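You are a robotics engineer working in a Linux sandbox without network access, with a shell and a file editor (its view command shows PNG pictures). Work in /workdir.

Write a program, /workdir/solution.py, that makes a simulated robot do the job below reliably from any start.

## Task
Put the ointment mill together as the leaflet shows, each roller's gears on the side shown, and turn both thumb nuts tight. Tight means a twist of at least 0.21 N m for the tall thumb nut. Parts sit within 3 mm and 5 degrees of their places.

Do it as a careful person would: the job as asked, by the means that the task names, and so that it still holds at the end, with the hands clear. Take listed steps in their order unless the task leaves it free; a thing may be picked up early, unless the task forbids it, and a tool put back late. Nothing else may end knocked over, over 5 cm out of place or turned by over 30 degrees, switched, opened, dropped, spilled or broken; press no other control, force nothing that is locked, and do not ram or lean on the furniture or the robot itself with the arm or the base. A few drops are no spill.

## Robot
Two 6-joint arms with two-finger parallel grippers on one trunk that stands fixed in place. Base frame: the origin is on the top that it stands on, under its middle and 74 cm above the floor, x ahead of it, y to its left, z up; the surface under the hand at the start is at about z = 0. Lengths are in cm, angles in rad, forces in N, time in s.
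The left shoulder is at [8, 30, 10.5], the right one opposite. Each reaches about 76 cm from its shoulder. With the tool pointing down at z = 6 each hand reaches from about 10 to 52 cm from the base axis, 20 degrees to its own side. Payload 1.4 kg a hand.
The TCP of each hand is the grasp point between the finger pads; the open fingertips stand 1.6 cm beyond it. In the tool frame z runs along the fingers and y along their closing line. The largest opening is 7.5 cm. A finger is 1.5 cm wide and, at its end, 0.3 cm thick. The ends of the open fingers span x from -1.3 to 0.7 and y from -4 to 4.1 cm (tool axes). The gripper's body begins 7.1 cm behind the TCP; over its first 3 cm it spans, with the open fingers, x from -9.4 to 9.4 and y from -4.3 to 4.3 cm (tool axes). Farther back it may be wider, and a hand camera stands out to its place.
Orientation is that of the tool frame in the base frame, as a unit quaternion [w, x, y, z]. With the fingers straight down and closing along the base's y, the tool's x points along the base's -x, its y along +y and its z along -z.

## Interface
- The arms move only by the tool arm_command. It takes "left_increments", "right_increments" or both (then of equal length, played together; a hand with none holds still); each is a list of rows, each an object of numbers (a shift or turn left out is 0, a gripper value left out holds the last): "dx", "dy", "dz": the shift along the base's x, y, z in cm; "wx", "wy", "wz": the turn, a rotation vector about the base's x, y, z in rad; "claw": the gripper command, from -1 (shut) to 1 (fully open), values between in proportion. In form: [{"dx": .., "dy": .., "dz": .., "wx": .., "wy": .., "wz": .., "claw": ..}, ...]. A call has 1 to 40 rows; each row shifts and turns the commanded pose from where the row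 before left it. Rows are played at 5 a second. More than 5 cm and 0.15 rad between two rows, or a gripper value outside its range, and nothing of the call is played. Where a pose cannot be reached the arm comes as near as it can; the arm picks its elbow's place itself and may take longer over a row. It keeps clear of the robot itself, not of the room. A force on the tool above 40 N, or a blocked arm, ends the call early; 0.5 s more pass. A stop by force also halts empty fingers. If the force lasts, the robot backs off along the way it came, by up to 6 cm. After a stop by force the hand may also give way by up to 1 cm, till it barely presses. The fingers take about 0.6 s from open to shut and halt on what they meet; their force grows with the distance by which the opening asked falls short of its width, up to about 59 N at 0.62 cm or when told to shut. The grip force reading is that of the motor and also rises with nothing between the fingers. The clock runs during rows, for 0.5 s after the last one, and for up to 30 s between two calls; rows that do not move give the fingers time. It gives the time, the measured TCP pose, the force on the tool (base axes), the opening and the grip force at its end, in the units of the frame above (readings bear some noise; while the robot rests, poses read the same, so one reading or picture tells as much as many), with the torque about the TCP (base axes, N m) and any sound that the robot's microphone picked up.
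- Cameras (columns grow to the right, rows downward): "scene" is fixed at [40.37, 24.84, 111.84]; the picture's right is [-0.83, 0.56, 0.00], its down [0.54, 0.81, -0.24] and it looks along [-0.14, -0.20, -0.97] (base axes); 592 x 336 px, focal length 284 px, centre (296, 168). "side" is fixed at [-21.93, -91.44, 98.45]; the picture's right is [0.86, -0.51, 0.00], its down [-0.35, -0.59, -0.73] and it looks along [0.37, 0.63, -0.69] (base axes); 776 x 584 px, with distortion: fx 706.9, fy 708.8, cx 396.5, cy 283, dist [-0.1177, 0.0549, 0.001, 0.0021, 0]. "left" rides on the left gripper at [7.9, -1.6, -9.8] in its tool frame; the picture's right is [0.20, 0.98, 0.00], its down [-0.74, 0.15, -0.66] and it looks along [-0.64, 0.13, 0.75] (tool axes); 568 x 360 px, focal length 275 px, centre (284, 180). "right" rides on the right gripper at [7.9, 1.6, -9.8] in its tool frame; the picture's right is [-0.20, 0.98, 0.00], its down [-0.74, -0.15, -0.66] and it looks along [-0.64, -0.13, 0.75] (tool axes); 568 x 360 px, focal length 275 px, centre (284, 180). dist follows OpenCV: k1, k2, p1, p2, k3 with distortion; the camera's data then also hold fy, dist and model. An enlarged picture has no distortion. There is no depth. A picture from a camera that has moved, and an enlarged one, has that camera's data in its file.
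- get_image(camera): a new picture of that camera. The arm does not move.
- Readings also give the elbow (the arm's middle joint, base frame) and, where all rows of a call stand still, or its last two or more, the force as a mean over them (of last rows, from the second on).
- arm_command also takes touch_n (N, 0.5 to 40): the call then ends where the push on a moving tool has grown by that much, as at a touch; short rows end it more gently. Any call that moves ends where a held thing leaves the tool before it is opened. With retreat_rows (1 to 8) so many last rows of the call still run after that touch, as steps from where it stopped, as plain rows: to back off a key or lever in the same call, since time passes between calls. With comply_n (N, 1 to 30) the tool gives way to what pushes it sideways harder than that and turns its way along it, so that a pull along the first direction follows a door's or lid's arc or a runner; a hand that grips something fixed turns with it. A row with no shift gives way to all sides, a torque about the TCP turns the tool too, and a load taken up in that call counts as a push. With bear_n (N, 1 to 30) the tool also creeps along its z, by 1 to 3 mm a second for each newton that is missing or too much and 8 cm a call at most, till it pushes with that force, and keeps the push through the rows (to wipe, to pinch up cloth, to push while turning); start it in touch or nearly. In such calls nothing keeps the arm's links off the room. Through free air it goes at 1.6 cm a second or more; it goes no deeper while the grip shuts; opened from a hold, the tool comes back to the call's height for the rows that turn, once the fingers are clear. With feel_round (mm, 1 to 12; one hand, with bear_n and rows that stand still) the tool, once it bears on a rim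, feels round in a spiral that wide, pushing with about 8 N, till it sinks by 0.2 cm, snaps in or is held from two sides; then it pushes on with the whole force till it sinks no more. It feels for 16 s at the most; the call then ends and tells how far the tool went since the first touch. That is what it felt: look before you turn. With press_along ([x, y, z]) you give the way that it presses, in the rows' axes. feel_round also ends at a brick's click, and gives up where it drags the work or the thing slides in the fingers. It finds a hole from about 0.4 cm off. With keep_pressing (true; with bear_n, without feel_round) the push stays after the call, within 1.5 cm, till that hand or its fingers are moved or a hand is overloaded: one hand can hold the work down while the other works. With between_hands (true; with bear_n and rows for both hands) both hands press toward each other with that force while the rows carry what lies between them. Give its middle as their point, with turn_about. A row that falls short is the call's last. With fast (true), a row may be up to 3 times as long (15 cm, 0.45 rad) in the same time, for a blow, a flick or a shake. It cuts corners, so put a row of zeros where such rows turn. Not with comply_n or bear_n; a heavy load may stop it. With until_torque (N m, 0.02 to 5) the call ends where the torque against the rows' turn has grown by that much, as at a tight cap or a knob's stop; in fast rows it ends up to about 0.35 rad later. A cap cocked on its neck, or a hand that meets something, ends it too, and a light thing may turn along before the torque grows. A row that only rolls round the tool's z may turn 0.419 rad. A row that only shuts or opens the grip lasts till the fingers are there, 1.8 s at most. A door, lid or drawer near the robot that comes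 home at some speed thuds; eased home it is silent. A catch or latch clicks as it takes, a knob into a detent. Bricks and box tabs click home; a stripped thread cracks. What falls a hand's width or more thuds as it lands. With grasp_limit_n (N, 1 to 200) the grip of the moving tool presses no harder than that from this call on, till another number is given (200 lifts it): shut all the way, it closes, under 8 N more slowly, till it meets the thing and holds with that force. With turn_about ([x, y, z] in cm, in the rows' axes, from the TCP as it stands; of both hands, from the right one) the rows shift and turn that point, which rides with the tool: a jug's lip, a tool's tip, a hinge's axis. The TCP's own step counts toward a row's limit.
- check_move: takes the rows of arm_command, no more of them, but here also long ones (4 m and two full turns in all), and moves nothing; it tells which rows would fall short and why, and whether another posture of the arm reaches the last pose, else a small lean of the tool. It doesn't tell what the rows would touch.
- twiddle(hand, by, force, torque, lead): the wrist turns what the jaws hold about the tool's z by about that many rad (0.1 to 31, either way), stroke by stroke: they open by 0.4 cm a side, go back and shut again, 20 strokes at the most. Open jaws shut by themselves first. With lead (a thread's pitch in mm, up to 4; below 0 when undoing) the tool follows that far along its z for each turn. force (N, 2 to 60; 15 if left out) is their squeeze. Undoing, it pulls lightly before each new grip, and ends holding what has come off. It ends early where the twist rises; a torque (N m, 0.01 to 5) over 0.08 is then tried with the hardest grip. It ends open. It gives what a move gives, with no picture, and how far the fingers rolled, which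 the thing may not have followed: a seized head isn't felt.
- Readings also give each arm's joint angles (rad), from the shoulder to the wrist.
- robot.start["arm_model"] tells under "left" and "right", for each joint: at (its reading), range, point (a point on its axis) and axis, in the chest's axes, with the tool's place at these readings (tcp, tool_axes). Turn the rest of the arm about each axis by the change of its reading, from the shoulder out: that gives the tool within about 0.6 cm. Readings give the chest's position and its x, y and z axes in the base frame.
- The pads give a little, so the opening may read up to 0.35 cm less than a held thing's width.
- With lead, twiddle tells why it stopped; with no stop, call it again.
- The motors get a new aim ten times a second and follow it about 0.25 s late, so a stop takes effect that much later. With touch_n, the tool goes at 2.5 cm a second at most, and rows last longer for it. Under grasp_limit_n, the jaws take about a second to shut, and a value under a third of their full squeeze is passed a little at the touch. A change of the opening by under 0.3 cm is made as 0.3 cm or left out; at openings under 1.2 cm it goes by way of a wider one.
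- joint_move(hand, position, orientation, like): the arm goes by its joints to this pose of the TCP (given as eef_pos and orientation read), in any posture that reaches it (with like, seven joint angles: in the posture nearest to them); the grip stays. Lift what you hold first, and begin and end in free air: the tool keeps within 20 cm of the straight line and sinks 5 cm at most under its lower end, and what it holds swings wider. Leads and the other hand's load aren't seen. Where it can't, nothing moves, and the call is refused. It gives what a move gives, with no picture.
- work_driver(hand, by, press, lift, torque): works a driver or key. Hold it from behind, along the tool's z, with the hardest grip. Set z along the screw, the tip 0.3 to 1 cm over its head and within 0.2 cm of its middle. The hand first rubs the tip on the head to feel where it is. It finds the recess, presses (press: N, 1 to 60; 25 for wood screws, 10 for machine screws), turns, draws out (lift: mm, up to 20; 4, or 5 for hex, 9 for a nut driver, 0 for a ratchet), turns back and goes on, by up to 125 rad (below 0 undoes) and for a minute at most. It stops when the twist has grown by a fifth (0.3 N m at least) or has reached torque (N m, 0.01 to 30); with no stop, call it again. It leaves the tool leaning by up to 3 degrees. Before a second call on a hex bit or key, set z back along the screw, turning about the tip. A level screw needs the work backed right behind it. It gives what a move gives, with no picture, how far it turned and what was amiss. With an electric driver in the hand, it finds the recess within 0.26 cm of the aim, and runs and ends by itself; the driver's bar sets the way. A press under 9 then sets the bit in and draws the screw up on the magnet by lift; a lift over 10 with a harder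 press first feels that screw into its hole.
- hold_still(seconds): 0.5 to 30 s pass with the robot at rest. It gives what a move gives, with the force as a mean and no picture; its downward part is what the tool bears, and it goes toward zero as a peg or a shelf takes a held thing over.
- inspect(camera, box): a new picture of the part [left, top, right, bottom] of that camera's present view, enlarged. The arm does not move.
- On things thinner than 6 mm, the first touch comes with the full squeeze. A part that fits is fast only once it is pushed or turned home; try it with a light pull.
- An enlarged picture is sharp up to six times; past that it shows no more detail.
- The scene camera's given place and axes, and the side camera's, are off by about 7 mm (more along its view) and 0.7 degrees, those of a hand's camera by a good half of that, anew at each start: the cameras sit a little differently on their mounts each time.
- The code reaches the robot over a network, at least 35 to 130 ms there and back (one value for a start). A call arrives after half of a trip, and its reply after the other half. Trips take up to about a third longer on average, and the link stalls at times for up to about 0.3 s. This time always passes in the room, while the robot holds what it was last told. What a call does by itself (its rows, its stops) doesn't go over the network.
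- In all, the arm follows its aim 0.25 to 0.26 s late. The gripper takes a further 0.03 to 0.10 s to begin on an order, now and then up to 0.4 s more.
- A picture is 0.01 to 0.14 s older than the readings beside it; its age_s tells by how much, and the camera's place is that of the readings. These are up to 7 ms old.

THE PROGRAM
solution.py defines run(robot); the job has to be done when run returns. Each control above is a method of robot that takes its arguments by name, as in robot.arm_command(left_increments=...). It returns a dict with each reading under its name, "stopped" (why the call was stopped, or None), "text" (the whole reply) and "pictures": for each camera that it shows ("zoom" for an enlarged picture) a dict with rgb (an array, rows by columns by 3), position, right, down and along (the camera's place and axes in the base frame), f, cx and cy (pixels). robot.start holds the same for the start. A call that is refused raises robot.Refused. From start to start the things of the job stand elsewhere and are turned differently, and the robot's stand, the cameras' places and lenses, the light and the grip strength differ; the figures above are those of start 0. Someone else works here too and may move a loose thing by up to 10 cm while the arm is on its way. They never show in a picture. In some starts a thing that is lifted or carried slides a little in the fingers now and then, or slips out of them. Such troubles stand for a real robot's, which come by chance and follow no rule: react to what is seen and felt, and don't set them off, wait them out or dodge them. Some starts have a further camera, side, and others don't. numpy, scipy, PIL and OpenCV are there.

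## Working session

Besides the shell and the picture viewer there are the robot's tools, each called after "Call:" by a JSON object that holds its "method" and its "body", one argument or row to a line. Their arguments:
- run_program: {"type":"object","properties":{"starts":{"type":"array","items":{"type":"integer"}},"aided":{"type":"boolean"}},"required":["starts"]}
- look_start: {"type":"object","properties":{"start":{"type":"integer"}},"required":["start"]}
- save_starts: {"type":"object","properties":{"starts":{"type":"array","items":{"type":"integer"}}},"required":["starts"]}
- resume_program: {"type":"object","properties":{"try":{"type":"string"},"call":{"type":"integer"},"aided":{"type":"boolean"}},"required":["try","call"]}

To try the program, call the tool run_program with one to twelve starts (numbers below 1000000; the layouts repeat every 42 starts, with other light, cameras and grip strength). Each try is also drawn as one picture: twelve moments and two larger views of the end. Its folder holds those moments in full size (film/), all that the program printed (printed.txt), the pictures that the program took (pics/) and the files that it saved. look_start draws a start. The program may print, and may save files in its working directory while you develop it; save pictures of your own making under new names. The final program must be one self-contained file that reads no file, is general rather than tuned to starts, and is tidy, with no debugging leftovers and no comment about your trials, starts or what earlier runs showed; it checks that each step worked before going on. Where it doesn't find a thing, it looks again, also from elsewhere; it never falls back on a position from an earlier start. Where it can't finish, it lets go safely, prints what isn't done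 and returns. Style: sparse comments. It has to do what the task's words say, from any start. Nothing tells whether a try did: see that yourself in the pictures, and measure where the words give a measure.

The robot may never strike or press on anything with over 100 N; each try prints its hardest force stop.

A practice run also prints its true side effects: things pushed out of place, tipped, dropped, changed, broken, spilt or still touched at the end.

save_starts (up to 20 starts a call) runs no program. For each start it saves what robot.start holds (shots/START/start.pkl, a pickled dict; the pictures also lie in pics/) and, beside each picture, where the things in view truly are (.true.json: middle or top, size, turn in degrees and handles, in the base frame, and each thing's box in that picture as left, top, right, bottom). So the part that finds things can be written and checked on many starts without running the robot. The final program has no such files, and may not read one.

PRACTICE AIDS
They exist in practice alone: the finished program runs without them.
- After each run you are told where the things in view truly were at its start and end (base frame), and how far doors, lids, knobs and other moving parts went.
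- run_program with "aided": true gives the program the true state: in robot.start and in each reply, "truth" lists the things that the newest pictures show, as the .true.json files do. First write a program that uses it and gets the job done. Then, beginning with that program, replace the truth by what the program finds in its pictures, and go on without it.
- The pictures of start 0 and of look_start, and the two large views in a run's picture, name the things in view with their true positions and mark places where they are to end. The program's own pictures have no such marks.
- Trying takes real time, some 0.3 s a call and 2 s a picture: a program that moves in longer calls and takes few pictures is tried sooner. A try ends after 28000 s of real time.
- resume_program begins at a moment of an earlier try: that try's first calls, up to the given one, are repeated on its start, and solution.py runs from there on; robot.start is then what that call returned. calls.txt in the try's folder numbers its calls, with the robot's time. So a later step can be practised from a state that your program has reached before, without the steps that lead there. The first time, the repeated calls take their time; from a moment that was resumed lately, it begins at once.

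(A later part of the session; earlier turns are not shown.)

```bash
cd /workdir && cat src/f_bench.py
```

```text
# ---------------------------------------------------------------- the bench: what is where, and ways round it

FIXTURES = Model([drum((0, 0), 6.5, 2, 0, 8), box((-12, 3.5), (-3.5, 3.5), (0, 60))]
                 + [box((2, 10), (19.5 * s, 40.5 * s), (0, 1)) for s in BOTH] + [drum((6, 30 * s), 5, 2, 0, 13) for s in BOTH])
KEEP_OUT = Model(FIXTURES.solids + [box((1.7, 10.3), (18.7 * s, 41.3 * s), (0, 6.3)) for s in BOTH])
WALL_X, ARM_BERTH, OWN_BERTH = 69.5, 4.0, 0.5
WORK_AREA = Model([box((7, 66), (-68, 68), (0, 1))])
LEVERS = np.array([40, 40, 35, 25, 20, 15])


class Thing:
    def __init__(self, kind, T):
        self.kind, self.model, self.T = kind, kind.model, T
        self.fitted = False


def lump(x, y, turn, half, height):
    """Something unknown that has to be kept clear of."""
    return Thing(Kind("other thing", Model([box(*np.outer(half, BOTH), (0, height))]), None), shift(x, y) @ rz(turn))


@functools.lru_cache(None)
def landmark(frame, *parts):
    return joined([(thing.model, inv(frame.T) @ thing.T) for thing in (frame, *parts)])


class Bench:
    def __init__(self, robot):
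        self.robot = robot
        self.arms = [Arm(robot, "left", 1), Arm(robot, "right", -1)]
        self.things, self.known, self.frame, self.plan = [], [], None, None
        self.unsteady = {BAR, NUT}
        self.scene_shift = np.eye(4)
        self.table_colours = {}

    @property
    def wall(self):
        """How far ahead there is room for sure: the leaflet stands before the wall."""
        return max([WALL_X] + [apply(t.T, t.model.corners)[:, 0].max() - 1 for t in self.things if t.kind is LEAFLET])

    def besides(self, *ignored):
        return [thing for thing in self.things if thing not in ignored]

    def forget(self, thing):
        self.known = [other for other in self.known if other is not thing]

    def rests(self, kind):
        """The ways in which such a thing may be lying by now."""
        return kind.rests if kind in self.unsteady else kind.rests[:1]

    def other(self, arm):
        return self.arms[arm is self.arms[0]]

    def clearance(self, arm, q, opening=None, ignored=None, coarse=False):
        """The least room round the arm, for each row of joint angles. The coarse check also takes in the load."""
        hand = arm.hand[0] if opening is None else hand_model(arm.side, round(opening, 1))[0]
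        points = hand.skin[::3 if coarse else 1]
        spare = np.minimum(0.07 * norm(points[:, ::2] - (0, 1.6), axis=1), 0.7)
        if coarse and arm.load:
            load = apply(arm.hold, arm.load.model.skin[::2])
            points, spare = np.vstack([points, load]), np.r_[spare, np.zeros(len(load))]
        frames = arm.links(q)
        P = np.hstack([apply(frames[3], points)] + [apply(T, link.skin[::12]) for link, T in zip(LINKS[1:], frames[1:])])
        spare = np.r_[spare, np.zeros(P.shape[1] - len(spare))]
        room = np.minimum(P[..., 2], self.wall - P[..., 0])
        upper = LINKS[0].distance(apply(inv(frames[0]), P[:, :len(points)]).reshape(-1, 3), 0).reshape(len(P), -1)
        room[:, :len(points)] = np.minimum(room[:, :len(points)], upper - OWN_BERTH)
        P, room = P.reshape(-1, 3), room.ravel()
        other = self.other(arm)
        obstacles = [(t.model, t.T, 0) for t in self.besides(ignored, arm.load)] + [(KEEP_OUT, np.eye(4), OWN_BERTH)]
        for model, T, berth in obstacles + [(*part, ARM_BERTH) for part in other.body(other.q if coarse else other.stance())]:
            corners = apply(T, model.corners)
            near = np.flatnonzero(P[:, 2] < corners[:, 2].max() + 3 + berth)
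            near = near[((P[near] > corners.min(0) - 3 - berth) & (P[near] < corners.max(0) + 3 + berth)).all(1)]
            if len(near):
                room[near] = np.minimum(room[near], model.distance(apply(inv(T), P[near]), 3 + berth) - berth)
        return np.minimum((room.reshape(len(q), -1) - spare).min(1), 2.3)

    def route(self, arm, goal, berth=2.0):
        """Rows of joint angles that lead to the goal, clear of everything and well over the table."""
        ends = np.array([arm.q, goal])
        at_ends, tips = self.clearance(arm, ends, coarse=True), arm.fk(ends)[:, :3, 3]
        low = apply(arm.hold, arm.load.model.corners) if arm.load else np.array([(0, y, 1.6) for y in (-4, 4)])
        floors = apply(arm.fk(ends), low)[..., 2].min(1)

        def free(q):
            T = arm.fk(q)
            away = norm(T[:, None, :3, 3] - tips, axis=2)
            fine = (arm.reserve(q) > min(0, arm.reserve(ends).min()) - 0.01) & (T[:, 2, 3] < 48)
            fine &= apply(T, low)[..., 2].min(1) > np.minimum((floors - 0.3 + 0.5 * away).min(1), 8)
            if fine.any():
                needed = np.minimum((at_ends - 0.25 + 0.1 * berth * away[fine]).min(1), berth)
                fine[fine] = self.clearance(arm, q[fine], coarse=True) > needed
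            return fine

        def rows(corners):
            marks, stops = np.r_[0, np.cumsum(norm(np.diff(corners, axis=0) * LEVERS, axis=1))], [0.0]
            while stops[-1] < marks[-1] or len(stops) < 2:
                stops.append(stops[-1] + min(3.2, 0.9 + 0.35 * min(stops[-1], marks[-1] - stops[-1])))
            return np.array([np.interp(stops[1:], marks, angles) for angles in corners.T]).T

        @functools.lru_cache(None)
        def snags(a, b):
            q = rows(nodes[[a, b]])
            return q[~free(q)]

        if free(rows(ends)).all():
            return rows(ends)
        nodes = ends[0] + rng.uniform(-0.25, 1.25, (700, 1)).clip(0, 1) * (goal - ends[0])
        sizes = rng.uniform(0.1, 1.3, (700, 1))
        nodes += sizes * rng.normal((0, -0.25, -0.3, 0, 0, 0), (0.2, 0.35, 0.35, 0.3, 0.25, 0.4), (700, 6))
        above = rng.normal(0, 1.5, (100, 3)) + rng.uniform(2, 16, (100, 1)) * EZ
        nodes[:100] = arm.reach(shift(*above.T) @ arm.fk(np.tile(ends, (50, 1))))
        nodes = np.vstack([ends, nodes[free(nodes)]])
        lengths = norm((nodes[:, None] - nodes) * LEVERS, axis=2) + 1e-6
        costs = lengths ** 1.15 + 2
        for _ in range(120):
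            onward, chain = dijkstra(costs, indices=1, return_predecessors=True)[1], [0]
            while chain[-1] != 1:
                chain.append(onward[chain[-1]])
            blocked = next((pair for pair in zip(chain, chain[1:]) if len(snags(*pair))), None)
            if not blocked:
                short = [0]
                while short[-1] != 1:
                    short.append(next(node for node in chain[::-1] if not len(snags(short[-1], node))))
                return rows(nodes[short])
            squares = (((nodes - snags(*blocked)[len(snags(*blocked)) // 2]) * LEVERS) ** 2).sum(1)
            along = (squares - squares[:, None]) / (2 * lengths) + lengths / 2
            costs += 40 * np.exp((along ** 2 - squares - (along - along.clip(0, lengths)) ** 2) / 30)
            costs[blocked[::-1]] = 1e6
        if berth < 0.8:
            raise Trouble(f"the {arm.name} arm finds no free way")
        return self.route(arm, goal, 0.6 * berth)

    def travel(self, arm, goal):
        if not self.other(arm).load:
            self.stand(self.other(arm))
        arm.follow(self.route(arm, goal))
        arm.renew_aim()

    def stand(self, arm, stance=0):
        goal = arm.stance(stance)
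        if abs(goal - arm.q).max() > 0.1:
            arm.correction = np.eye(4)
            arm.follow(self.route(arm, goal))
            arm.jump(goal)

    # ------------------------------------------------------------ looking from above

    def photograph(self, plan):
        """Adds to the plan what the scene camera now sees of the table and the plan still lacks."""
        picture = self.robot.start["pictures"]["scene"]
        whole = View(picture["rgb"], self.scene_shift @ camera_pose(picture), picture["f"], (picture["cx"], picture["cy"]))
        plan = plan or Plan(whole.eye)
        wanted = ~plan.seen & ~plan.shade([(FIXTURES, np.eye(4))] + [part for arm in self.arms for part in arm.body(arm.q)], 9)
        ground = plan.ground(np.argwhere(wanted[::8, ::8])[:, ::-1] * 8.0)
        uv = whole.project(ground[(ground[:, 0] > 5) & (ground[:, 0] < 73) & (abs(ground[:, 1]) < 75)])
        uv = uv[((uv > 1) & (uv < whole.size - 1)).all(1)]
        tile = whole.size / max(1.0, plan.f / whole.f)
        for centre in np.unique(uv // (tile - 2), axis=0) * (tile - 2) + tile / 2 - 1:
            corner = np.clip(centre - tile / 2, 0, whole.size - tile - 0.01)
            zoom = self.robot.inspect(camera="scene", box=np.r_[corner, corner + tile].clip(0).tolist())["pictures"]["zoom"]
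            plan.paste(View(zoom["rgb"], whole.camera, zoom["f"], (zoom["cx"], zoom["cy"])), wanted)
        middle = np.s_[100:500:4, 250:950:4]
        plan.table_colour = np.median(plan.rgb[middle][plan.seen[middle]], axis=0)
        return plan

    def identify(self, plan):
        """Finds all that stands on the table, and gives the kinds that are missing or doubtful."""
        self.things = list(self.known)
        fitted = [thing for thing in self.known if thing.fitted]
        for stand in (thing for thing in self.known if thing.kind in STANDS):
            T = plan.refit(stand.model, stand.T, 5, [(t.model, t.T, 0) for t in fitted]).T
            if norm(apply(T - stand.T, stand.model.corners), axis=1).max() > 1:
                for thing in fitted * (stand is self.frame) + [stand]:
                    thing.T = T @ inv(stand.T) @ thing.T
        missing = [*STANDS, *LOOSE]
        for thing in self.things:
            missing.remove(thing.kind)
        missing = [kind for kind in missing if not self.spot(plan, kind, 1.1)]
        for kind in missing:
            if kind.colour not in ("pale", "blue"):
                self.spot(plan, kind, 0.95)
        self.frame = next((t for t in self.things if t.kind is FRAME), None)
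        explained = plan.colours["bare"] | plan.shade([(t.model, t.T) for t in self.things], 8)
        strange = ~grown(explained | ~plan.seen | ~plan.table, 8)
        for contour in cv2.findContours(np.uint8(strange), cv2.RETR_EXTERNAL, cv2.CHAIN_APPROX_SIMPLE)[0]:
            centre, size, angle = cv2.minAreaRect(np.float32(plan.ground(contour[:, 0])[:, :2]))
            half = np.array(size) / 2 + 1
            if half.max() < 12:
                self.things.append(lump(*centre, np.radians(angle), half, min(14, 2.5 * half.min())))
        return missing

    def spot(self, plan, kind, least):
        """Adds a thing of this kind if the plan shows one with at least that merit."""
        covers = [(t.model, t.T, 0) for t in self.things]
        T = self.in_rack(plan, kind) if kind in ROLLERS else None
        if T is None:
            taken = [(RACK_BAY if kind is NUT and t.kind is RACK else t.model, t.T) for t in self.things]
            T = plan.find(FULL_RACK if kind is RACK else kind, self.rests(kind), plan.shade(taken, 3), covers, least)
        if T is not None:
            on_rack = any(t.kind is RACK and t.model.depth(apply(inv(t.T) @ T, [0.15 * EZ]))[0] > 0 for t in self.things)
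            self.things.append(Thing(kind, shift(z=0.45 * on_rack) @ T))
        return T is not None

    def in_rack(self, plan, kind):
        racks = [(FULL_RACK.model, t.T, 0) for t in self.things if t.kind is RACK]
        places = [T @ cradle @ rz(way) for _, T, _ in racks for cradle in CRADLES for way in HALVES]
        shares = [max(plan.painted(kind, T @ shift(x), racks) for x in (-0.6, -0.3, 0, 0.3, 0.6)) for T in places]
        return places[np.argmax(shares)] if places and max(shares) > 0.62 else None

    def survey(self, thorough):
        """Looks the table over, moving the arms to uncover what they hide."""
        plan, stances = None, (0, 0)
        for _ in range(4):
            for arm, stance in zip(self.arms, stances):
                self.stand(arm, stance)
            self.plan = plan = self.photograph(plan)
            missing = self.identify(plan)
            hidden = plan.silhouette(WORK_AREA, np.eye(4)) & ~plan.seen & ~plan.shade([(FIXTURES, np.eye(4))], 9)
            shades = [[hidden & plan.shade(arm.body(arm.stance(i)), 9) for i in range(len(STANCES))] for arm in self.arms]
            before, stances = stances, tuple(np.sum(shades, axis=(2, 3)).argmin(1))
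            gain = (hidden & ~shades[0][stances[0]] & ~shades[1][stances[1]]).sum() * Plan.CELL ** 2
            if stances == before or gain < (1 if missing else 15) or not (missing or thorough):
                break
        return missing

    # ------------------------------------------------------------ looking from the hands

    def look(self, arm):
        arm.rest()
        picture = self.robot.get_image(camera=arm.name)["pictures"][arm.name]
        view = View(picture["rgb"], arm.tool @ arm.mount, picture["f"], (picture["cx"], picture["cy"]))
        view.fingers = view.silhouette(arm.hand[1], arm.tool)
        ground = view.ground(np.stack(np.meshgrid(*(np.arange(8.0, n, 16) for n in view.size)), -1).reshape(-1, 2))
        ground = ground[self.plan.shows(ground) & self.plan.at(self.plan.colours["bare"], self.plan.project(ground))]
        ground = ground[view.shows(ground, self.covers(arm))]
        if len(ground) > 15:
            self.table_colours[arm] = np.median(view.at(view.rgb, view.project(ground)), axis=0)
        view.table_colour = self.table_colours.get(arm, self.plan.table_colour)
        return view

    def covers(self, arm, *ignored):
        hands = [(arm.hand[1], arm.tool, 0.2)] + [(a.hand[0], a.tool, 0.7) for a in self.arms if a.load and a is not arm]
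        load = [(arm.load.model, arm.tool @ arm.hold, 0.15)] if arm.load and arm.load not in ignored else []
        near = [t for t in self.besides(arm.load, *ignored) if norm(t.T[:2, 3] - arm.tool[:2, 3]) < 30 and t.kind.colour]
        return hands + load + [(t.model, t.T, 0.0) for t in near]

    def viewpoints(self, arm, target, near, far):
        """Joint angles at which the hand's camera has the target clear of the fingers."""
        def some(lo, hi):
            return rng.uniform(lo, hi, 3000)

        camera = (shift(*target) @ rz(some(-PI, PI)) @ rx(PI + some(0, 0.8)) @ shift(z=-some(near, far))
                  @ rz(some(-PI, PI)) @ ry(some(-0.2, 0.2)) @ rx(-0.27))
        q = arm.ik(camera @ inv(arm.mount))
        q = q[(arm.reserve(q) > 0.08) & (abs(q[:, 4]) < 0.9) & (q[:, 3] > -0.3)][:120]
        return q[self.clearance(arm, q, coarse=True) > 2] if len(q) else q

    def calibrate(self):
        """Finds the joints' offsets, the cameras' seats and the frame's place from views of the frame."""
        start, middle = self.frame.T, shift(*FRAME.model.middle)
        mounts, sights, tips = [arm.mount for arm in self.arms], [], []
        spread = np.r_[1.5, 1.5, 0.015, 2 * ([0.02] * 3 + [0.05] * 3 + [0.3] * 3 + [0.006] * 3)]

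        def misfit(x):
            self.frame.T = start @ shift(x[0], x[1]) @ rz(x[2])
            for arm, mount, own in zip(self.arms, mounts, x[3:].reshape(2, 12)):
                arm.offset, arm.mount = own[:6], mount @ nudge(own[6:])
            gaps = [gap(self.frame.T @ middle, arm.fk(read + arm.offset) @ arm.mount @ seen @ middle)
                    for arm, read, seen in sights]
            gaps += [gap(np.eye(4), arm.mount @ seen) * ([3] * 3 + [0.2] * 3) for arm, seen in tips]
            return np.r_[x / spread / 3, (np.array(gaps) / ([0.25] * 3 + [0.012] * 3)).ravel()]

        def solve():
            misfit(least_squares(misfit, np.zeros(27), x_scale=spread, loss="soft_l1").x)

        for arm in self.arms:
            self.stand(self.other(arm))
            places = self.viewpoints(arm, apply(start, (0, 0, 5)), 20, 36)
            heights = lowest(arm.hand[0], arm.fk(places))
            visited, brightest = [], 0
            for _ in range(11):
                novelty = norm((places[:, None] - visited) * (2, 2, 2, 1.5, 1.5, 0.6), axis=2).min(1) if visited else heights
                best = np.argmax(novelty * (heights > (18 if len(visited) > 1 else 20)))
                self.travel(arm, places[best])
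                heights[best] = 0
                view, covers = self.look(arm), self.covers(arm, self.frame)
                loose = 1.0 if len(visited) < 2 else 0.3
                guess = view.search(FRAME.model, self.frame.T @ rz(np.linspace(-0.12, 0.12, 5) * loose), 6 * loose, covers)[0]
                T, share, _ = view.fit(FRAME.model, guess, [2] * 3 + [0.08] * 3, covers, reaches=(14, 12, 10, 7, 5, 4, 3, 3))
                if share > 0.48:
                    visited.append(arm.q)
                    sights.append((arm, arm.read, inv(view.camera) @ T))
                    solve()
                brightest = np.maximum(brightest, view.rgb)
                if len(visited) == 6:
                    break
            if len(visited) < 4:
                raise Trouble(f"the {arm.name} hand's camera does not make out the frame")
            view, ends = View(brightest, arm.mount, view.f, view.centre), Model(fingers(arm.opening, 2), step=0.08)
            T, share, _ = view.fit(ends, np.eye(4), [0.5] * 3 + [0.004] * 3, start=view.search(ends, [np.eye(4)], 0.8)[0])
            if share > 0.25:
                tips.append((arm, inv(arm.mount) @ T))
                solve()
        self.scene_shift = shift(*self.frame.T[:2, 3] - start[:2, 3])
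        for thing in self.besides(self.frame):
            thing.T = self.scene_shift @ thing.T
        self.known = [thing for thing in self.things if thing.kind in STANDS]

    def locate(self, arm, thing, reach):
        """Measures where a thing stands, near where it was last seen. Tells whether it stands much as was thought."""
        view, covers, kind, before = self.look(arm), self.covers(arm, thing), thing.kind, thing.T
        if kind is PAN and norm(before[:3, 3] - apply(self.frame.T, POCKET)) < 1:  # the walls that hide it also mark its place
            self.anchor(arm, view)
            return True
        found = (functools.partial(view.recognise, self.rests(kind)) if reach > 2 else view.seek)(kind, before, reach, covers)
        needed = 0.5 if reach < 1 or view.painted(kind, found.T, covers) > 0.35 else 0.68
        if found.share < needed or norm(apply(found.T - before, kind.model.middle)) > 8:
            self.forget(thing)
            raise Trouble(f"the {kind.name} is not where it was seen")
        thing.T, giver, turned = found.T, self.other(arm), norm(gap(before, found.T)[3:]) > 0.5
        if turned and giver.load is thing:
            giver.hold = giver.hold @ rz(PI)
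        return not turned and norm(apply(found.T - before, kind.model.corners), axis=1).max() < 3

    def inspect_load(self, arm, view):
        """Measures how the load sits in the fingers, and tells whether it was made out."""
        model, covers, prior = arm.load.model, self.covers(arm, arm.load), arm.tool @ arm.hold
        if not arm.loaded:
            raise Trouble(f"the {arm.load.kind.name} slipped from the fingers")
        pads = arm.tool @ shift(z=1)
        steady = view.fit(model, prior, (0.06, 0.04, 0.06, 0.01, 0.03, 0.01), covers, prior, pads, (5, 4, 3, 3))
        if steady.count < 20:
            return True
        slip, rounds = (1.0, 6) if steady.share > 0.58 else (2.2, 40)
        spread = (0.5 * slip, 0.1, 0.5 * slip, 0.03, 0.12 * slip, 0.03)
        guesses = view.search(model, pads @ ry(np.arange(-0.2 * slip, 0.21 * slip, 0.1)) @ inv(pads) @ prior, slip, covers)[:3]
        slid = view.best_fit(model, prior, spread, covers, [prior, *guesses], pads, rounds, 0.35 * slip, arm.load.kind)
        needed = max(steady.share + 0.07, 0.4 + 6 / np.clip(slid.count, 1, 120))
        found = slid if slid.share > needed and slid.count > max(0.7 * steady.count, 35) else steady
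        if found.share > 0.4:
            arm.hold = inv(arm.tool) @ found.T
        return found.share > 0.4 or found.count < 40

    def anchor(self, arm, view):
        """Corrects the arm's place by where its camera sees the frame and the parts that sit snugly on it."""
        def near(guess):
            moved = [(other, at if growth else guess @ inv(T) @ at, growth) for other, at, growth in covers]
            return view.best_fit(model, guess, [0.4] * 3 + [0.012] * 3, moved, [guess, *view.search(model, [guess], 1, moved)])

        parts = [self.frame] + [t for t in self.things if t.fitted and t.kind in (BAR, HOPPER)]
        model, covers, T = landmark(*parts), self.covers(arm, *parts), self.frame.T
        found = near(T)
        if found.share < 0.68:
            depths = shift(*np.outer(unit(apply(T, model.middle) - view.eye), np.linspace(-2.4, 2.4, 9))) @ T
            rivals = [match for match in map(near, view.search(model, depths, 3, covers)) if match.count > 80]
            found = max([found, *rivals], key=lambda match: match.share + 0.07 * (match is found))
        if found.share > 0.57 and found.count > 50:
            correction = T @ inv(found.T)
            arm.correction, view.camera = correction @ arm.correction, correction @ view.camera

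    def overviews(self, arm, target, near, far):
        """Views of a place on the mill from up to three sides."""
        places = sorted(self.viewpoints(arm, target, near, far), key=lambda q: -(arm.fk(q) @ arm.mount)[2, 3])
        for place in places[:12:4]:
            self.travel(arm, place)
            yield self.look(arm)

    def hunt(self, thing):
        """Looks for a thing that has fallen on the mill or against it, round where it was last held."""
        kind, model, middle = thing.kind, thing.model, apply(thing.T, thing.model.middle)
        P = np.vstack([apply(t.T, t.model.skin) for t in self.known])
        places = rng.normal(middle[:2], 3, (2500, 2))
        levels = [P[norm(P[:, :2] - place, axis=1) < 0.4 * model.radius + 0.6, 2].max(initial=1) - 1 for place in places]
        rests, ways = rng.choice(kind.rests, 2500), rng.normal(0, (0.2, 0.2, 3 if kind is NUT else 0.4), (2500, 3)).T
        length = np.argmax(model.hi - model.lo)
        heading = np.arctan2(thing.T[1, length], thing.T[0, length]) - length * PI / 2
        turned = rx(ways[0]) @ ry(ways[1]) @ rz(ways[2] + heading) @ rests @ shift(*-model.middle)
        poses = shift(*places.T, levels - lowest(model, turned)) @ turned
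        self.things.append(lump(*middle[:2], 0, [model.radius + 2] * 2, max(levels) + 4))
        arm, sights = self.arms[int(middle[1] < 0)], []
        with contextlib.suppress(Trouble):
            for view in self.overviews(arm, np.r_[middle[:2], np.median(levels)], 22, 32):
                self.anchor(arm, view)
                sights.append((view, self.covers(arm, *(t for t in self.besides(*self.known) if t.kind is kind))))
        self.things.pop()
        found = []
        for first, (view, covers) in enumerate(sights):
            view.mute(kind, covers)
            for T in view.search(model, poses[first::len(sights)], 3.5)[:15]:
                for other, hidden in (sights * 3)[first:][:2 * len(sights)]:
                    T = other.fit(model, T, [0.7] * 3 + [0.15] * 3, hidden).T
                _, shares, counts = zip(*(other.fit(model, T, [0.15] * 3 + [0.02] * 3, hidden) for other, hidden in sights))
                paint = np.mean([other.painted(kind, T, hidden) for other, hidden in sights]) if kind in (BAR, NUT) else 1
                if paint > 0.42 and max(t.model.depth(apply(inv(t.T) @ T, model.skin)).max() for t in self.known) < 0.45:
                    found.append((np.dot(shares, counts) / (sum(counts) + 20), T))
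        share, T = max(found, key=lambda entry: entry[0], default=(0, None))
        if share > 0.55:
            thing.T = T
            twins = [t for t in self.besides(*self.known) if t.model.depth(apply(inv(t.T) @ T, model.skin)).max() > 0
                     and (t.kind is kind or not t.kind.colour)]
            self.things = self.besides(*twins) + [thing]
```

```bash
cd /workdir && cat dev/crop.py; cat dev/mont.py; ls runs/047_start407/pics | grep -v json | wc -l; ls runs/047_start407/pics | grep -v json | awk 'NR%12==0' | tr '\n' ' '; grep -n "inspect" runs/047_start407/calls.txt | awk '{print $1,$2}' | tr '\n' ';'
```

```text
import sys,cv2,glob,numpy as np
lo,hi,step=map(int,sys.argv[1:4])
fs=[f for f in sorted(glob.glob('*_left.png')+glob.glob('*_right.png'),key=lambda f:int(f.split('_')[0])) if lo<=int(f.split('_')[0])<=hi][::step]
ims=[]
for f in fs:
    im=cv2.imread(f)[::-1,::-1][165:315,210:360]; im=(255*(cv2.resize(im,None,fx=1.3,fy=1.3,interpolation=cv2.INTER_CUBIC)/255)**.55).astype(np.uint8)
    cv2.putText(im,f.split('_')[0]+f.split('_')[1][0],(2,12),0,.45,(0,255,255)); ims.append(im)
while len(ims)%8: ims.append(ims[0]*0)
cv2.imwrite('/workdir/dev/m.png',np.vstack([np.hstack(ims[i:i+8]) for i in range(0,len(ims),8)])); print(len(fs))
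import sys,cv2,numpy as np
def mont(ims,cols,out='/workdir/dev/m.png',scale=1.0):
    H=max(i.shape[0] for i in ims);W=max(i.shape[1] for i in ims)
    rows=-(-len(ims)//cols); M=np.zeros((rows*H,cols*W,3),np.uint8)
    for k,i in enumerate(ims): M[k//cols*H:k//cols*H+i.shape[0],k%cols*W:k%cols*W+i.shape[1]]=i
    if scale!=1: M=cv2.resize(M,None,fx=scale,fy=scale,interpolation=cv2.INTER_AREA if scale<1 else cv2.INTER_CUBIC)
    cv2.imwrite(out,M)
if __name__=='__main__':
    cols=int(sys.argv[1]); sc=float(sys.argv[2]); flip=sys.argv[3]=='1'
    ims=[]
    for f in sys.argv[4:]:
        i=cv2.imread(f)
        if flip: i=i[::-1,::-1].copy()
        cv2.putText(i,f.split('/')[-1][:-4],(3,14),0,.5,(0,255,255),1); ims.append(i)
    mont(ims,cols,scale=sc)
478
022_zoom.png 094_right.png 1059_zoom.png 1106_left.png 117_right.png 1236_left.png 1302_left.png 1366_left.png 1432_left.png 1479_zoom.png 151_right.png 159_right.png 1697_right.png 1781_right.png 1872_right.png 1942_right.png 2037_right.png 2108_zoom.png 2137_zoom.png 2171_zoom.png 2206_right.png 2270_right.png 2355_right.png 2451_right.png 2546_right.png 2602_right.png 2664_right.png 279_left.png 332_right.png 378_right.png 424_zoom.png 467_right.png 507_right.png 548_right.png 605_left.png 695_left.png 778_left.png 873_left.png 920_left.png 7:7 18.2;8:8 18.4;9:9 18.5;10:10 18.6;11:11 18.8;12:12 19.0;17:17 38.1;18:18 38.2;379:379 717.2;380:380 717.4;381:381 717.6;382:382 717.7;383:383 717.9;384:384 718.1;448:448 833.0;449:449 833.1;450:450 833.3;451:451 833.4;452:452 833.6;453:453 833.8;999:999 1978.3;1000:1000 1978.5;1001:1001 1978.6;1002:1002 1978.8;1003:1003 1978.9;1004:1004 1979.1;1408:1408 2874.1;1409:1409 2874.2;1410:1410 2874.4;1411:1411 2874.5;1412:1412 2874.7;1413:1413 2874.9;1418:1418 2890.4;1419:1419 2890.6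;1420:1420 2890.7;1423:1423 2901.4;2033:2033 3827.2;2034:2034 3827.3;2035:2035 3827.5;2036:2036 3827.7;2037:2037 3827.8;2038:2038 3828.1;2043:2043 3845.5;2044:2044 3845.7;2045:2045 3845.8;2048:2048 3857.9;2061:2061 3930.2;2062:2062 3930.4;2063:2063 3930.6;2064:2064 3930.7;2065:2065 3930.9;2066:2066 3931.1;2071:2071 3949.4;2072:2072 3949.6;2073:2073 3949.8;2076:2076 3960.5;2095:2095 4036.4;2096:2096 4036.6;2097:2097 4036.7;2098:2098 4036.9;2099:2099 4037.1;2100:2100 4037.2;2105:2105 4055.3;2106:2106 4055.4;2107:2107 4055.6;2110:2110 4066.6;
```

```bash
cd /workdir && cat src/e_arm.py; cat mk.sh; ls dev/*.py | head -80
```

```text
# ---------------------------------------------------------------- arms

LOW = np.array([-2.4, -1.2, 0.5, -1.5, -1.3, -2.03])
HIGH = np.array([2.4, 1.9, 2.9, 1.5, 1.3, 2.03])
STANCES = np.array([(2.0, 0.0, 1.3, 1.4, 0, 0), (0.1, -0.65, 1.8, 1.4, 0, 0), (1.1, -0.65, 1.8, 1.4, 0, 0),
                    (0.0, 0.5, 0.7, 1.4, 0, 0), (0.8, 0.55, 0.7, 1.4, 0, 0), (1.8, 0.55, 0.7, 1.4, 0, 0)])
WRIST_TO_TOOL = ry(PI) @ shift(4.4, 0, 16.63)
FRICTION = np.array([0.010, 0.0175, 0.018, 0.021, 0.016, 0.016])
SHOULDER, ELBOW, STEERING = np.eye(6)[1], np.eye(6)[2], [0, 3, 4, 5]
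STIFFNESS = np.array([8000, 8000, 8000, 1000, 1000, 1000])
LEAST_STEP = np.array([0.003, 0.007, 0.010, 0.005, 0.006, 0.004])
STEP_SCATTER = np.array([0.002, 0.004, 0.006, 0.003, 0.002, 0.002])
SWING = np.array([0.009, 0, 0, 0.028, 0.015, 0.03])
FULL_OPENING = 7.5
LINKS = [Model([box((-3.5, 3.5), (-4.5, 4.5), (-3, 30))]), Model([box((-3.5, 28), (-4.5, 4.5), (-3, 9.5))]),
         Model([box((-4, 4), (-4, 4), (-10.5, 3.5))])]


class Arm:
    """One arm. Its true joint angles q are those read plus offsets that are found by looking."""

    def __init__(self, robot, name, side):
        self.robot, self.name, self.side = robot, name, side
        self.correction = np.eye(4)
        self.offset = np.zeros(6)
        self.stiction = {way: np.full(6, 0.005) for way in BOTH}
        self.barred = np.empty((0, 6))
        self.load = self.hold = None
        self.note(robot.start)
        self.aim = self.read
        self.mount = inv(self.tool) @ camera_pose(robot.start["pictures"][name])

    @property
    def base(self):
        return self.correction @ shift(6, 30 * self.side, 10.5)

    def links(self, q):
        q = np.asarray(q, float)
        shoulder = self.base @ rz(q[..., 0]) @ shift(2) @ ry(q[..., 1])
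        elbow = shoulder @ shift(z=26.4) @ ry(q[..., 2] - PI / 2)
        forearm = elbow @ shift(24.5, 0, 6) @ ry(q[..., 3] - PI / 2)
        return shoulder, elbow, forearm, forearm @ shift(z=-7.4) @ rx(q[..., 4]) @ rz(q[..., 5]) @ WRIST_TO_TOOL

    def fk(self, q):
        return self.links(q)[3]

    def ik(self, T):
        W = inv(self.base) @ T @ inv(WRIST_TO_TOOL)
        swing = np.arctan2(W[..., 1, 3], W[..., 0, 3])
        W = rz(-swing) @ W
        pitch = np.arctan2(W[..., 0, 2], W[..., 2, 2])
        r, z = W[..., 0, 3] - 2 + 7.4 * np.sin(pitch), W[..., 2, 3] + 7.4 * np.cos(pitch)
        upper, fore = 26.4, np.hypot(24.5, 6)
        bend = np.arccos(np.clip((r * r + z * z - upper ** 2 - fore ** 2) / (2 * upper * fore), -1, 1))
        lean = np.arctan2(r, z) - np.arctan2(fore * np.sin(bend), upper + fore * np.cos(bend))
        bend = bend + np.arctan2(6, 24.5)
        return np.stack([swing, lean, bend, pitch + PI - lean - bend, -np.arcsin(np.clip(W[..., 1, 2], -1, 1)),
                         np.arctan2(W[..., 1, 0], W[..., 1, 1])], -1)

    def reach(self, T):
        """Joint angles for tool poses, leaned outward about the finger ends as far as the joints need."""
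        for _ in range(8):
            q = self.ik(T)
            excess = np.maximum((q - self.offset - HIGH)[..., 3], (LOW + self.offset - q)[..., 2]) + 0.01
            hinge = shift(*np.moveaxis(apply(T, (0, 0, TIP)), -1, 0)) @ rz(q[..., 0])
            T = hinge @ ry(-0.4 * np.clip(excess, 0, 0.3)) @ inv(hinge) @ T
        return q

    def reserve(self, q):
        """How far these angles are from the joints' ends."""
        return np.minimum(q - self.offset - LOW, HIGH + self.offset - q).min(-1)

    def allowed(self, q):
        """Whether these angles are well away from those at which the robot has held the arm back."""
        return norm(q[..., None, :] - self.barred, axis=-1).min(-1, initial=1) > 0.3

    @property
    def q(self):
        return self.read + self.offset

    @property
    def tool(self):
        return self.fk(self.q)

    def friction(self, q):
        """How far each motor's aim has to lead for the joint to move."""
        return FRICTION + 0.0176 * SHOULDER * np.maximum(np.sin(q[..., 1:2]), -0.6)

    def sag(self, q):
        """What the motors' aim needs on top of these angles to bear the weight."""
        own = np.array([0, -0.004, -0.003, 0, 0, 0])
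        if not self.load:
            return own
        heights = apply(self.fk(q[..., None, :] + 1e-4 * np.eye(7, 6)) @ self.hold, self.load.model.middle)[..., 2]
        return own + self.load.kind.weight * (heights[..., :6] - heights[..., 6:]) / 1e-4 / STIFFNESS

    @property
    def hand(self):
        return hand_model(self.side, round(max(self.opening, 0) * 5) / 5)

    def body(self, q):
        return list(zip(LINKS + [self.hand[0]], self.links(q)))

    def stance(self, i=0):
        return STANCES[i] * (self.side, 1, 1, 1, 1, 1) + self.offset

    def note(self, reply):
        w, x, y, z = reply[self.name + "_orientation"]
        self.read = self.ik(self.correction @ pose(Rotation.from_quat([x, y, z, w]).as_matrix(), reply[self.name + "_eef_pos"]))
        self.opening = reply[self.name + "_gripper_width"]
        self.moment = reply[self.name + "_moment"]

    def command(self, rows, **options):
        """Gives the reason if the rows were cut short; the motors' aim is then set anew."""
        reply = self.robot.arm_command(**{self.name + "_increments": rows}, **options)
        self.note(reply)
        stopped = reply["stopped"] or next((why for key, why in reply.items() if "out of reach" in key), None)
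        if "would meet" in str(stopped):
            self.barred = np.vstack([self.barred, self.q])
        if stopped:
            self.aim = self.read
            self.renew_aim()
        return stopped

    def play(self, aims, **options):
        """Drives the motors through these aims, a row for each where the step allows."""
        rows = []
        for aim in np.clip(aims, LOW - 0.025, HIGH + 0.025):
            for n in itertools.count(2):
                T = inv(self.correction) @ self.fk(np.linspace(self.aim, aim, n))
                moves, turns = np.diff(T[:, :3, 3], axis=0), rotvec(T[1:] @ inv(T[:-1]))
                if norm(moves, axis=1).max() < 4.9 and norm(turns, axis=1).max() < 0.147:
                    break
            rows += [dict(zip(("dx", "dy", "dz", "wx", "wy", "wz"), row)) for row in np.c_[moves, turns].tolist()]
            self.aim = aim
        for first in range(0, len(rows), 40):
            stopped = self.command(rows[first:first + 40], **options)
            if stopped:
                raise Trouble(f"the {self.name} arm stopped: {stopped}")

    def jump(self, q):
        """Goes there by the robot's own joint move, after which the motors' aim is known exactly."""
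        T = inv(self.correction) @ self.fk(q - self.offset)
        x, y, z, w = Rotation.from_matrix(T[:3, :3]).as_quat()
        self.note(self.robot.joint_move(hand=self.name, position=T[:3, 3].tolist(), orientation=[w, x, y, z]))
        self.aim = q - self.offset

    def renew_aim(self):
        """Undoes the drift that rows of increments leave in the motors' aim."""
        with contextlib.suppress(self.robot.Refused):
            self.jump(self.aim + self.offset)

    def follow(self, path, **options):
        """Follows joint angles, with each motor's aim leading by its friction."""
        path = np.vstack([self.q, path])
        lead = self.friction(path[1:]) * np.clip(np.diff(path, axis=0) / 0.001, -1, 1)
        path = path - self.offset + self.sag(path)
        self.play([path[0] + 0.7 * lead[0], *(path[1:] + lead), path[-1] + lead[-1], path[-1]], **options)

    def line(self, goal, step=0.8):
        """Moves the tool straight to the goal."""
        d = gap(self.tool, goal)
        n = int(max(norm(d[:3]), 20 * norm(d[3:])) / step) + 1
        path = self.reach(np.array([self.tool @ nudge(d * (i + 1) / n) for i in range(n)]))
        if self.reserve(path).min() < -0.03:
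            raise Trouble(f"the {self.name} arm does not reach there")
        self.follow(path)

    def pulse(self, step):
        """Makes the joints slip by a small step, and learns how hard each sticks."""
        before, way = self.read, np.sign(step)
        centre = before + self.sag(self.q) + step
        lead = way * (self.friction(self.q) + np.where(way > 0, self.stiction[1], self.stiction[-1]))
        self.play([centre + lead, centre + lead, centre])
        short = np.clip((step - self.read + before) * way, -0.008, 0.008)
        for s in BOTH:
            self.stiction[s] = np.clip(self.stiction[s] + 0.6 * short * (way == s), -0.008, 0.022)

    def miss(self, goal, points, tolerance, coast):
        """How far these points of the tool are from the goal, in tolerances, and how each joint changes that.

        With coast, the goal lies lower and is to be reached later by the shoulder alone."""
        T = self.fk(self.q + 1e-4 * np.eye(7, 6))
        rows = np.c_[((apply(T, points) - apply(goal, points)) / tolerance).reshape(7, -1), gap(goal, T)[:, 3:] / 0.04]
        off, J = rows[6], (rows[:6] - rows[6]).T / 1e-4
        heights = np.arange(len(points)) * 3 + 2
        return [x - coast * np.multiply.outer(J[:, 1], x[heights].sum(0) / J[heights, 1].sum()) for x in (off, J)]

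    def trim(self, goal, points, tolerance, coast=False, tries=8):
        """Pulses joints till the points are within the tolerance, along the base's axes. Gives the count of pulses."""
        joints = STEERING if coast else range(6)
        for attempt in range(tries + 1):
            off, J = self.miss(goal, points, tolerance, coast)
            if abs(off).max() < 1 + 0.6 * attempt / tries or attempt == tries:
                return attempt
            options = []
            for used in (list(c) for n in range(1, 7) for c in itertools.combinations(joints, n)):
                step, d = np.zeros(6), np.linalg.lstsq(J[:, used], -off, rcond=None)[0]
                step[used] = np.sign(d) * np.clip(abs(d), LEAST_STEP[used], 0.06)
                options.append((norm(off + J @ step) ** 2 + norm(J[:, used] * STEP_SCATTER[used]) ** 2, step))
            self.pulse(min(options, key=lambda option: option[0])[1])

    def steer(self, goal, points):
        """The step of base and wrist that puts these points over the goal."""
        off, J = self.miss(goal, points, 0.15, True)
        return np.linalg.lstsq(J[:, STEERING], -off, rcond=None)[0].clip(-0.04, 0.04) @ np.eye(6)[STEERING]

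    def lowering(self, depth):
        return SHOULDER * depth / (norm(self.tool[:2, 3] - self.base[:2, 3]) - 2)

    def dip(self, depth):
        """Lowers the tool by the shoulder alone, while friction holds the other joints."""
        step = self.lowering(depth)
        lead = (self.friction(self.q) + 0.7 * self.stiction[1 if depth > 0 else -1].clip(0)) * np.sign(step)
        self.play(self.read + self.sag(self.q) + [*np.linspace(lead, step + lead, 4), step + lead, step])

    def jiggle(self, step, press, size):
        """Bears down by the shoulder while base and wrist take a step and swing about it, swelling and dying away."""
        rows, press = np.arange(36)[:, None], press * (SHOULDER + 0.45 * ELBOW)
        waves = np.sin(2 * PI * rows / (5.0, 3.3, 1, 5.6, 6.3, 4.4) + rng.uniform(0, 2 * PI, 6))
        swing = (FRICTION * (SWING > 0) + size * SWING * np.sin(PI * rows / 35)) * waves + 0.4 * press * SHOULDER * (waves - 1)
        down = self.friction(self.q) * SHOULDER + press
        self.play(self.read + step + self.sag(self.q) + [*(swing + down), down, down, press])

    def claw(self, opening):
        self.command([{"claw": float(np.clip(2 * opening / FULL_OPENING - 1, -1, 1))}, {"dx": 0.0}], grasp_limit_n=200)

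    def holds(self, kind, grip):
        return max(0.1, kind.width(grip) - 0.5) < self.opening < kind.width(grip) + 0.4

    @property
    def loaded(self):
        return self.load and self.holds(self.load.kind, inv(self.hold))

    def rest(self):
        self.note(self.robot.hold_still(seconds=0.5))


#!/bin/bash
cd /workdir; cat src/*.py dev/harness.py dev/$1.py > solution.py; python3 -m py_compile solution.py
dev/a1.py
dev/a10.py
dev/a11.py
dev/a12.py
dev/a13.py
dev/a14.py
dev/a15.py
dev/a16.py
dev/a17.py
dev/a18.py
dev/a19.py
dev/a2.py
dev/a20.py
dev/a21.py
dev/a22.py
dev/a3.py
dev/a4.py
dev/a5.py
dev/a6.py
dev/a7.py
dev/a8.py
dev/a9.py
dev/ba.py
dev/crop.py
dev/ds.py
dev/e1.py
dev/e2.py
dev/e3.py
dev/e4.py
dev/e5.py
dev/e6.py
dev/e7.py
dev/e8.py
dev/e9.py
dev/e_.py
dev/ed.py
dev/eng.py
dev/g1.py
dev/g2.py
dev/harness.py
dev/he.py
dev/he2.py
dev/he3.py
dev/he4.py
dev/k0.py
dev/kin0.py
dev/lay.py
dev/lib.py
dev/m1.py
dev/m2.py
dev/mont.py
dev/n1.py
dev/old_geom.py
dev/p.py
dev/pf.py
dev/pf2.py
dev/pf3.py
dev/t1.py
dev/t10.py
dev/t11.py
dev/t12.py
dev/t13.py
dev/t14.py
dev/t15.py
dev/t16.py
dev/t17.py
dev/t18.py
dev/t19.py
dev/t2.py
dev/t20.py
dev/t21.py
dev/t22.py
dev/t23.py
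dev/t24.py
dev/t25.py
dev/t26.py
dev/t27.py
dev/t28.py
dev/t29.py
dev/t3.py
```

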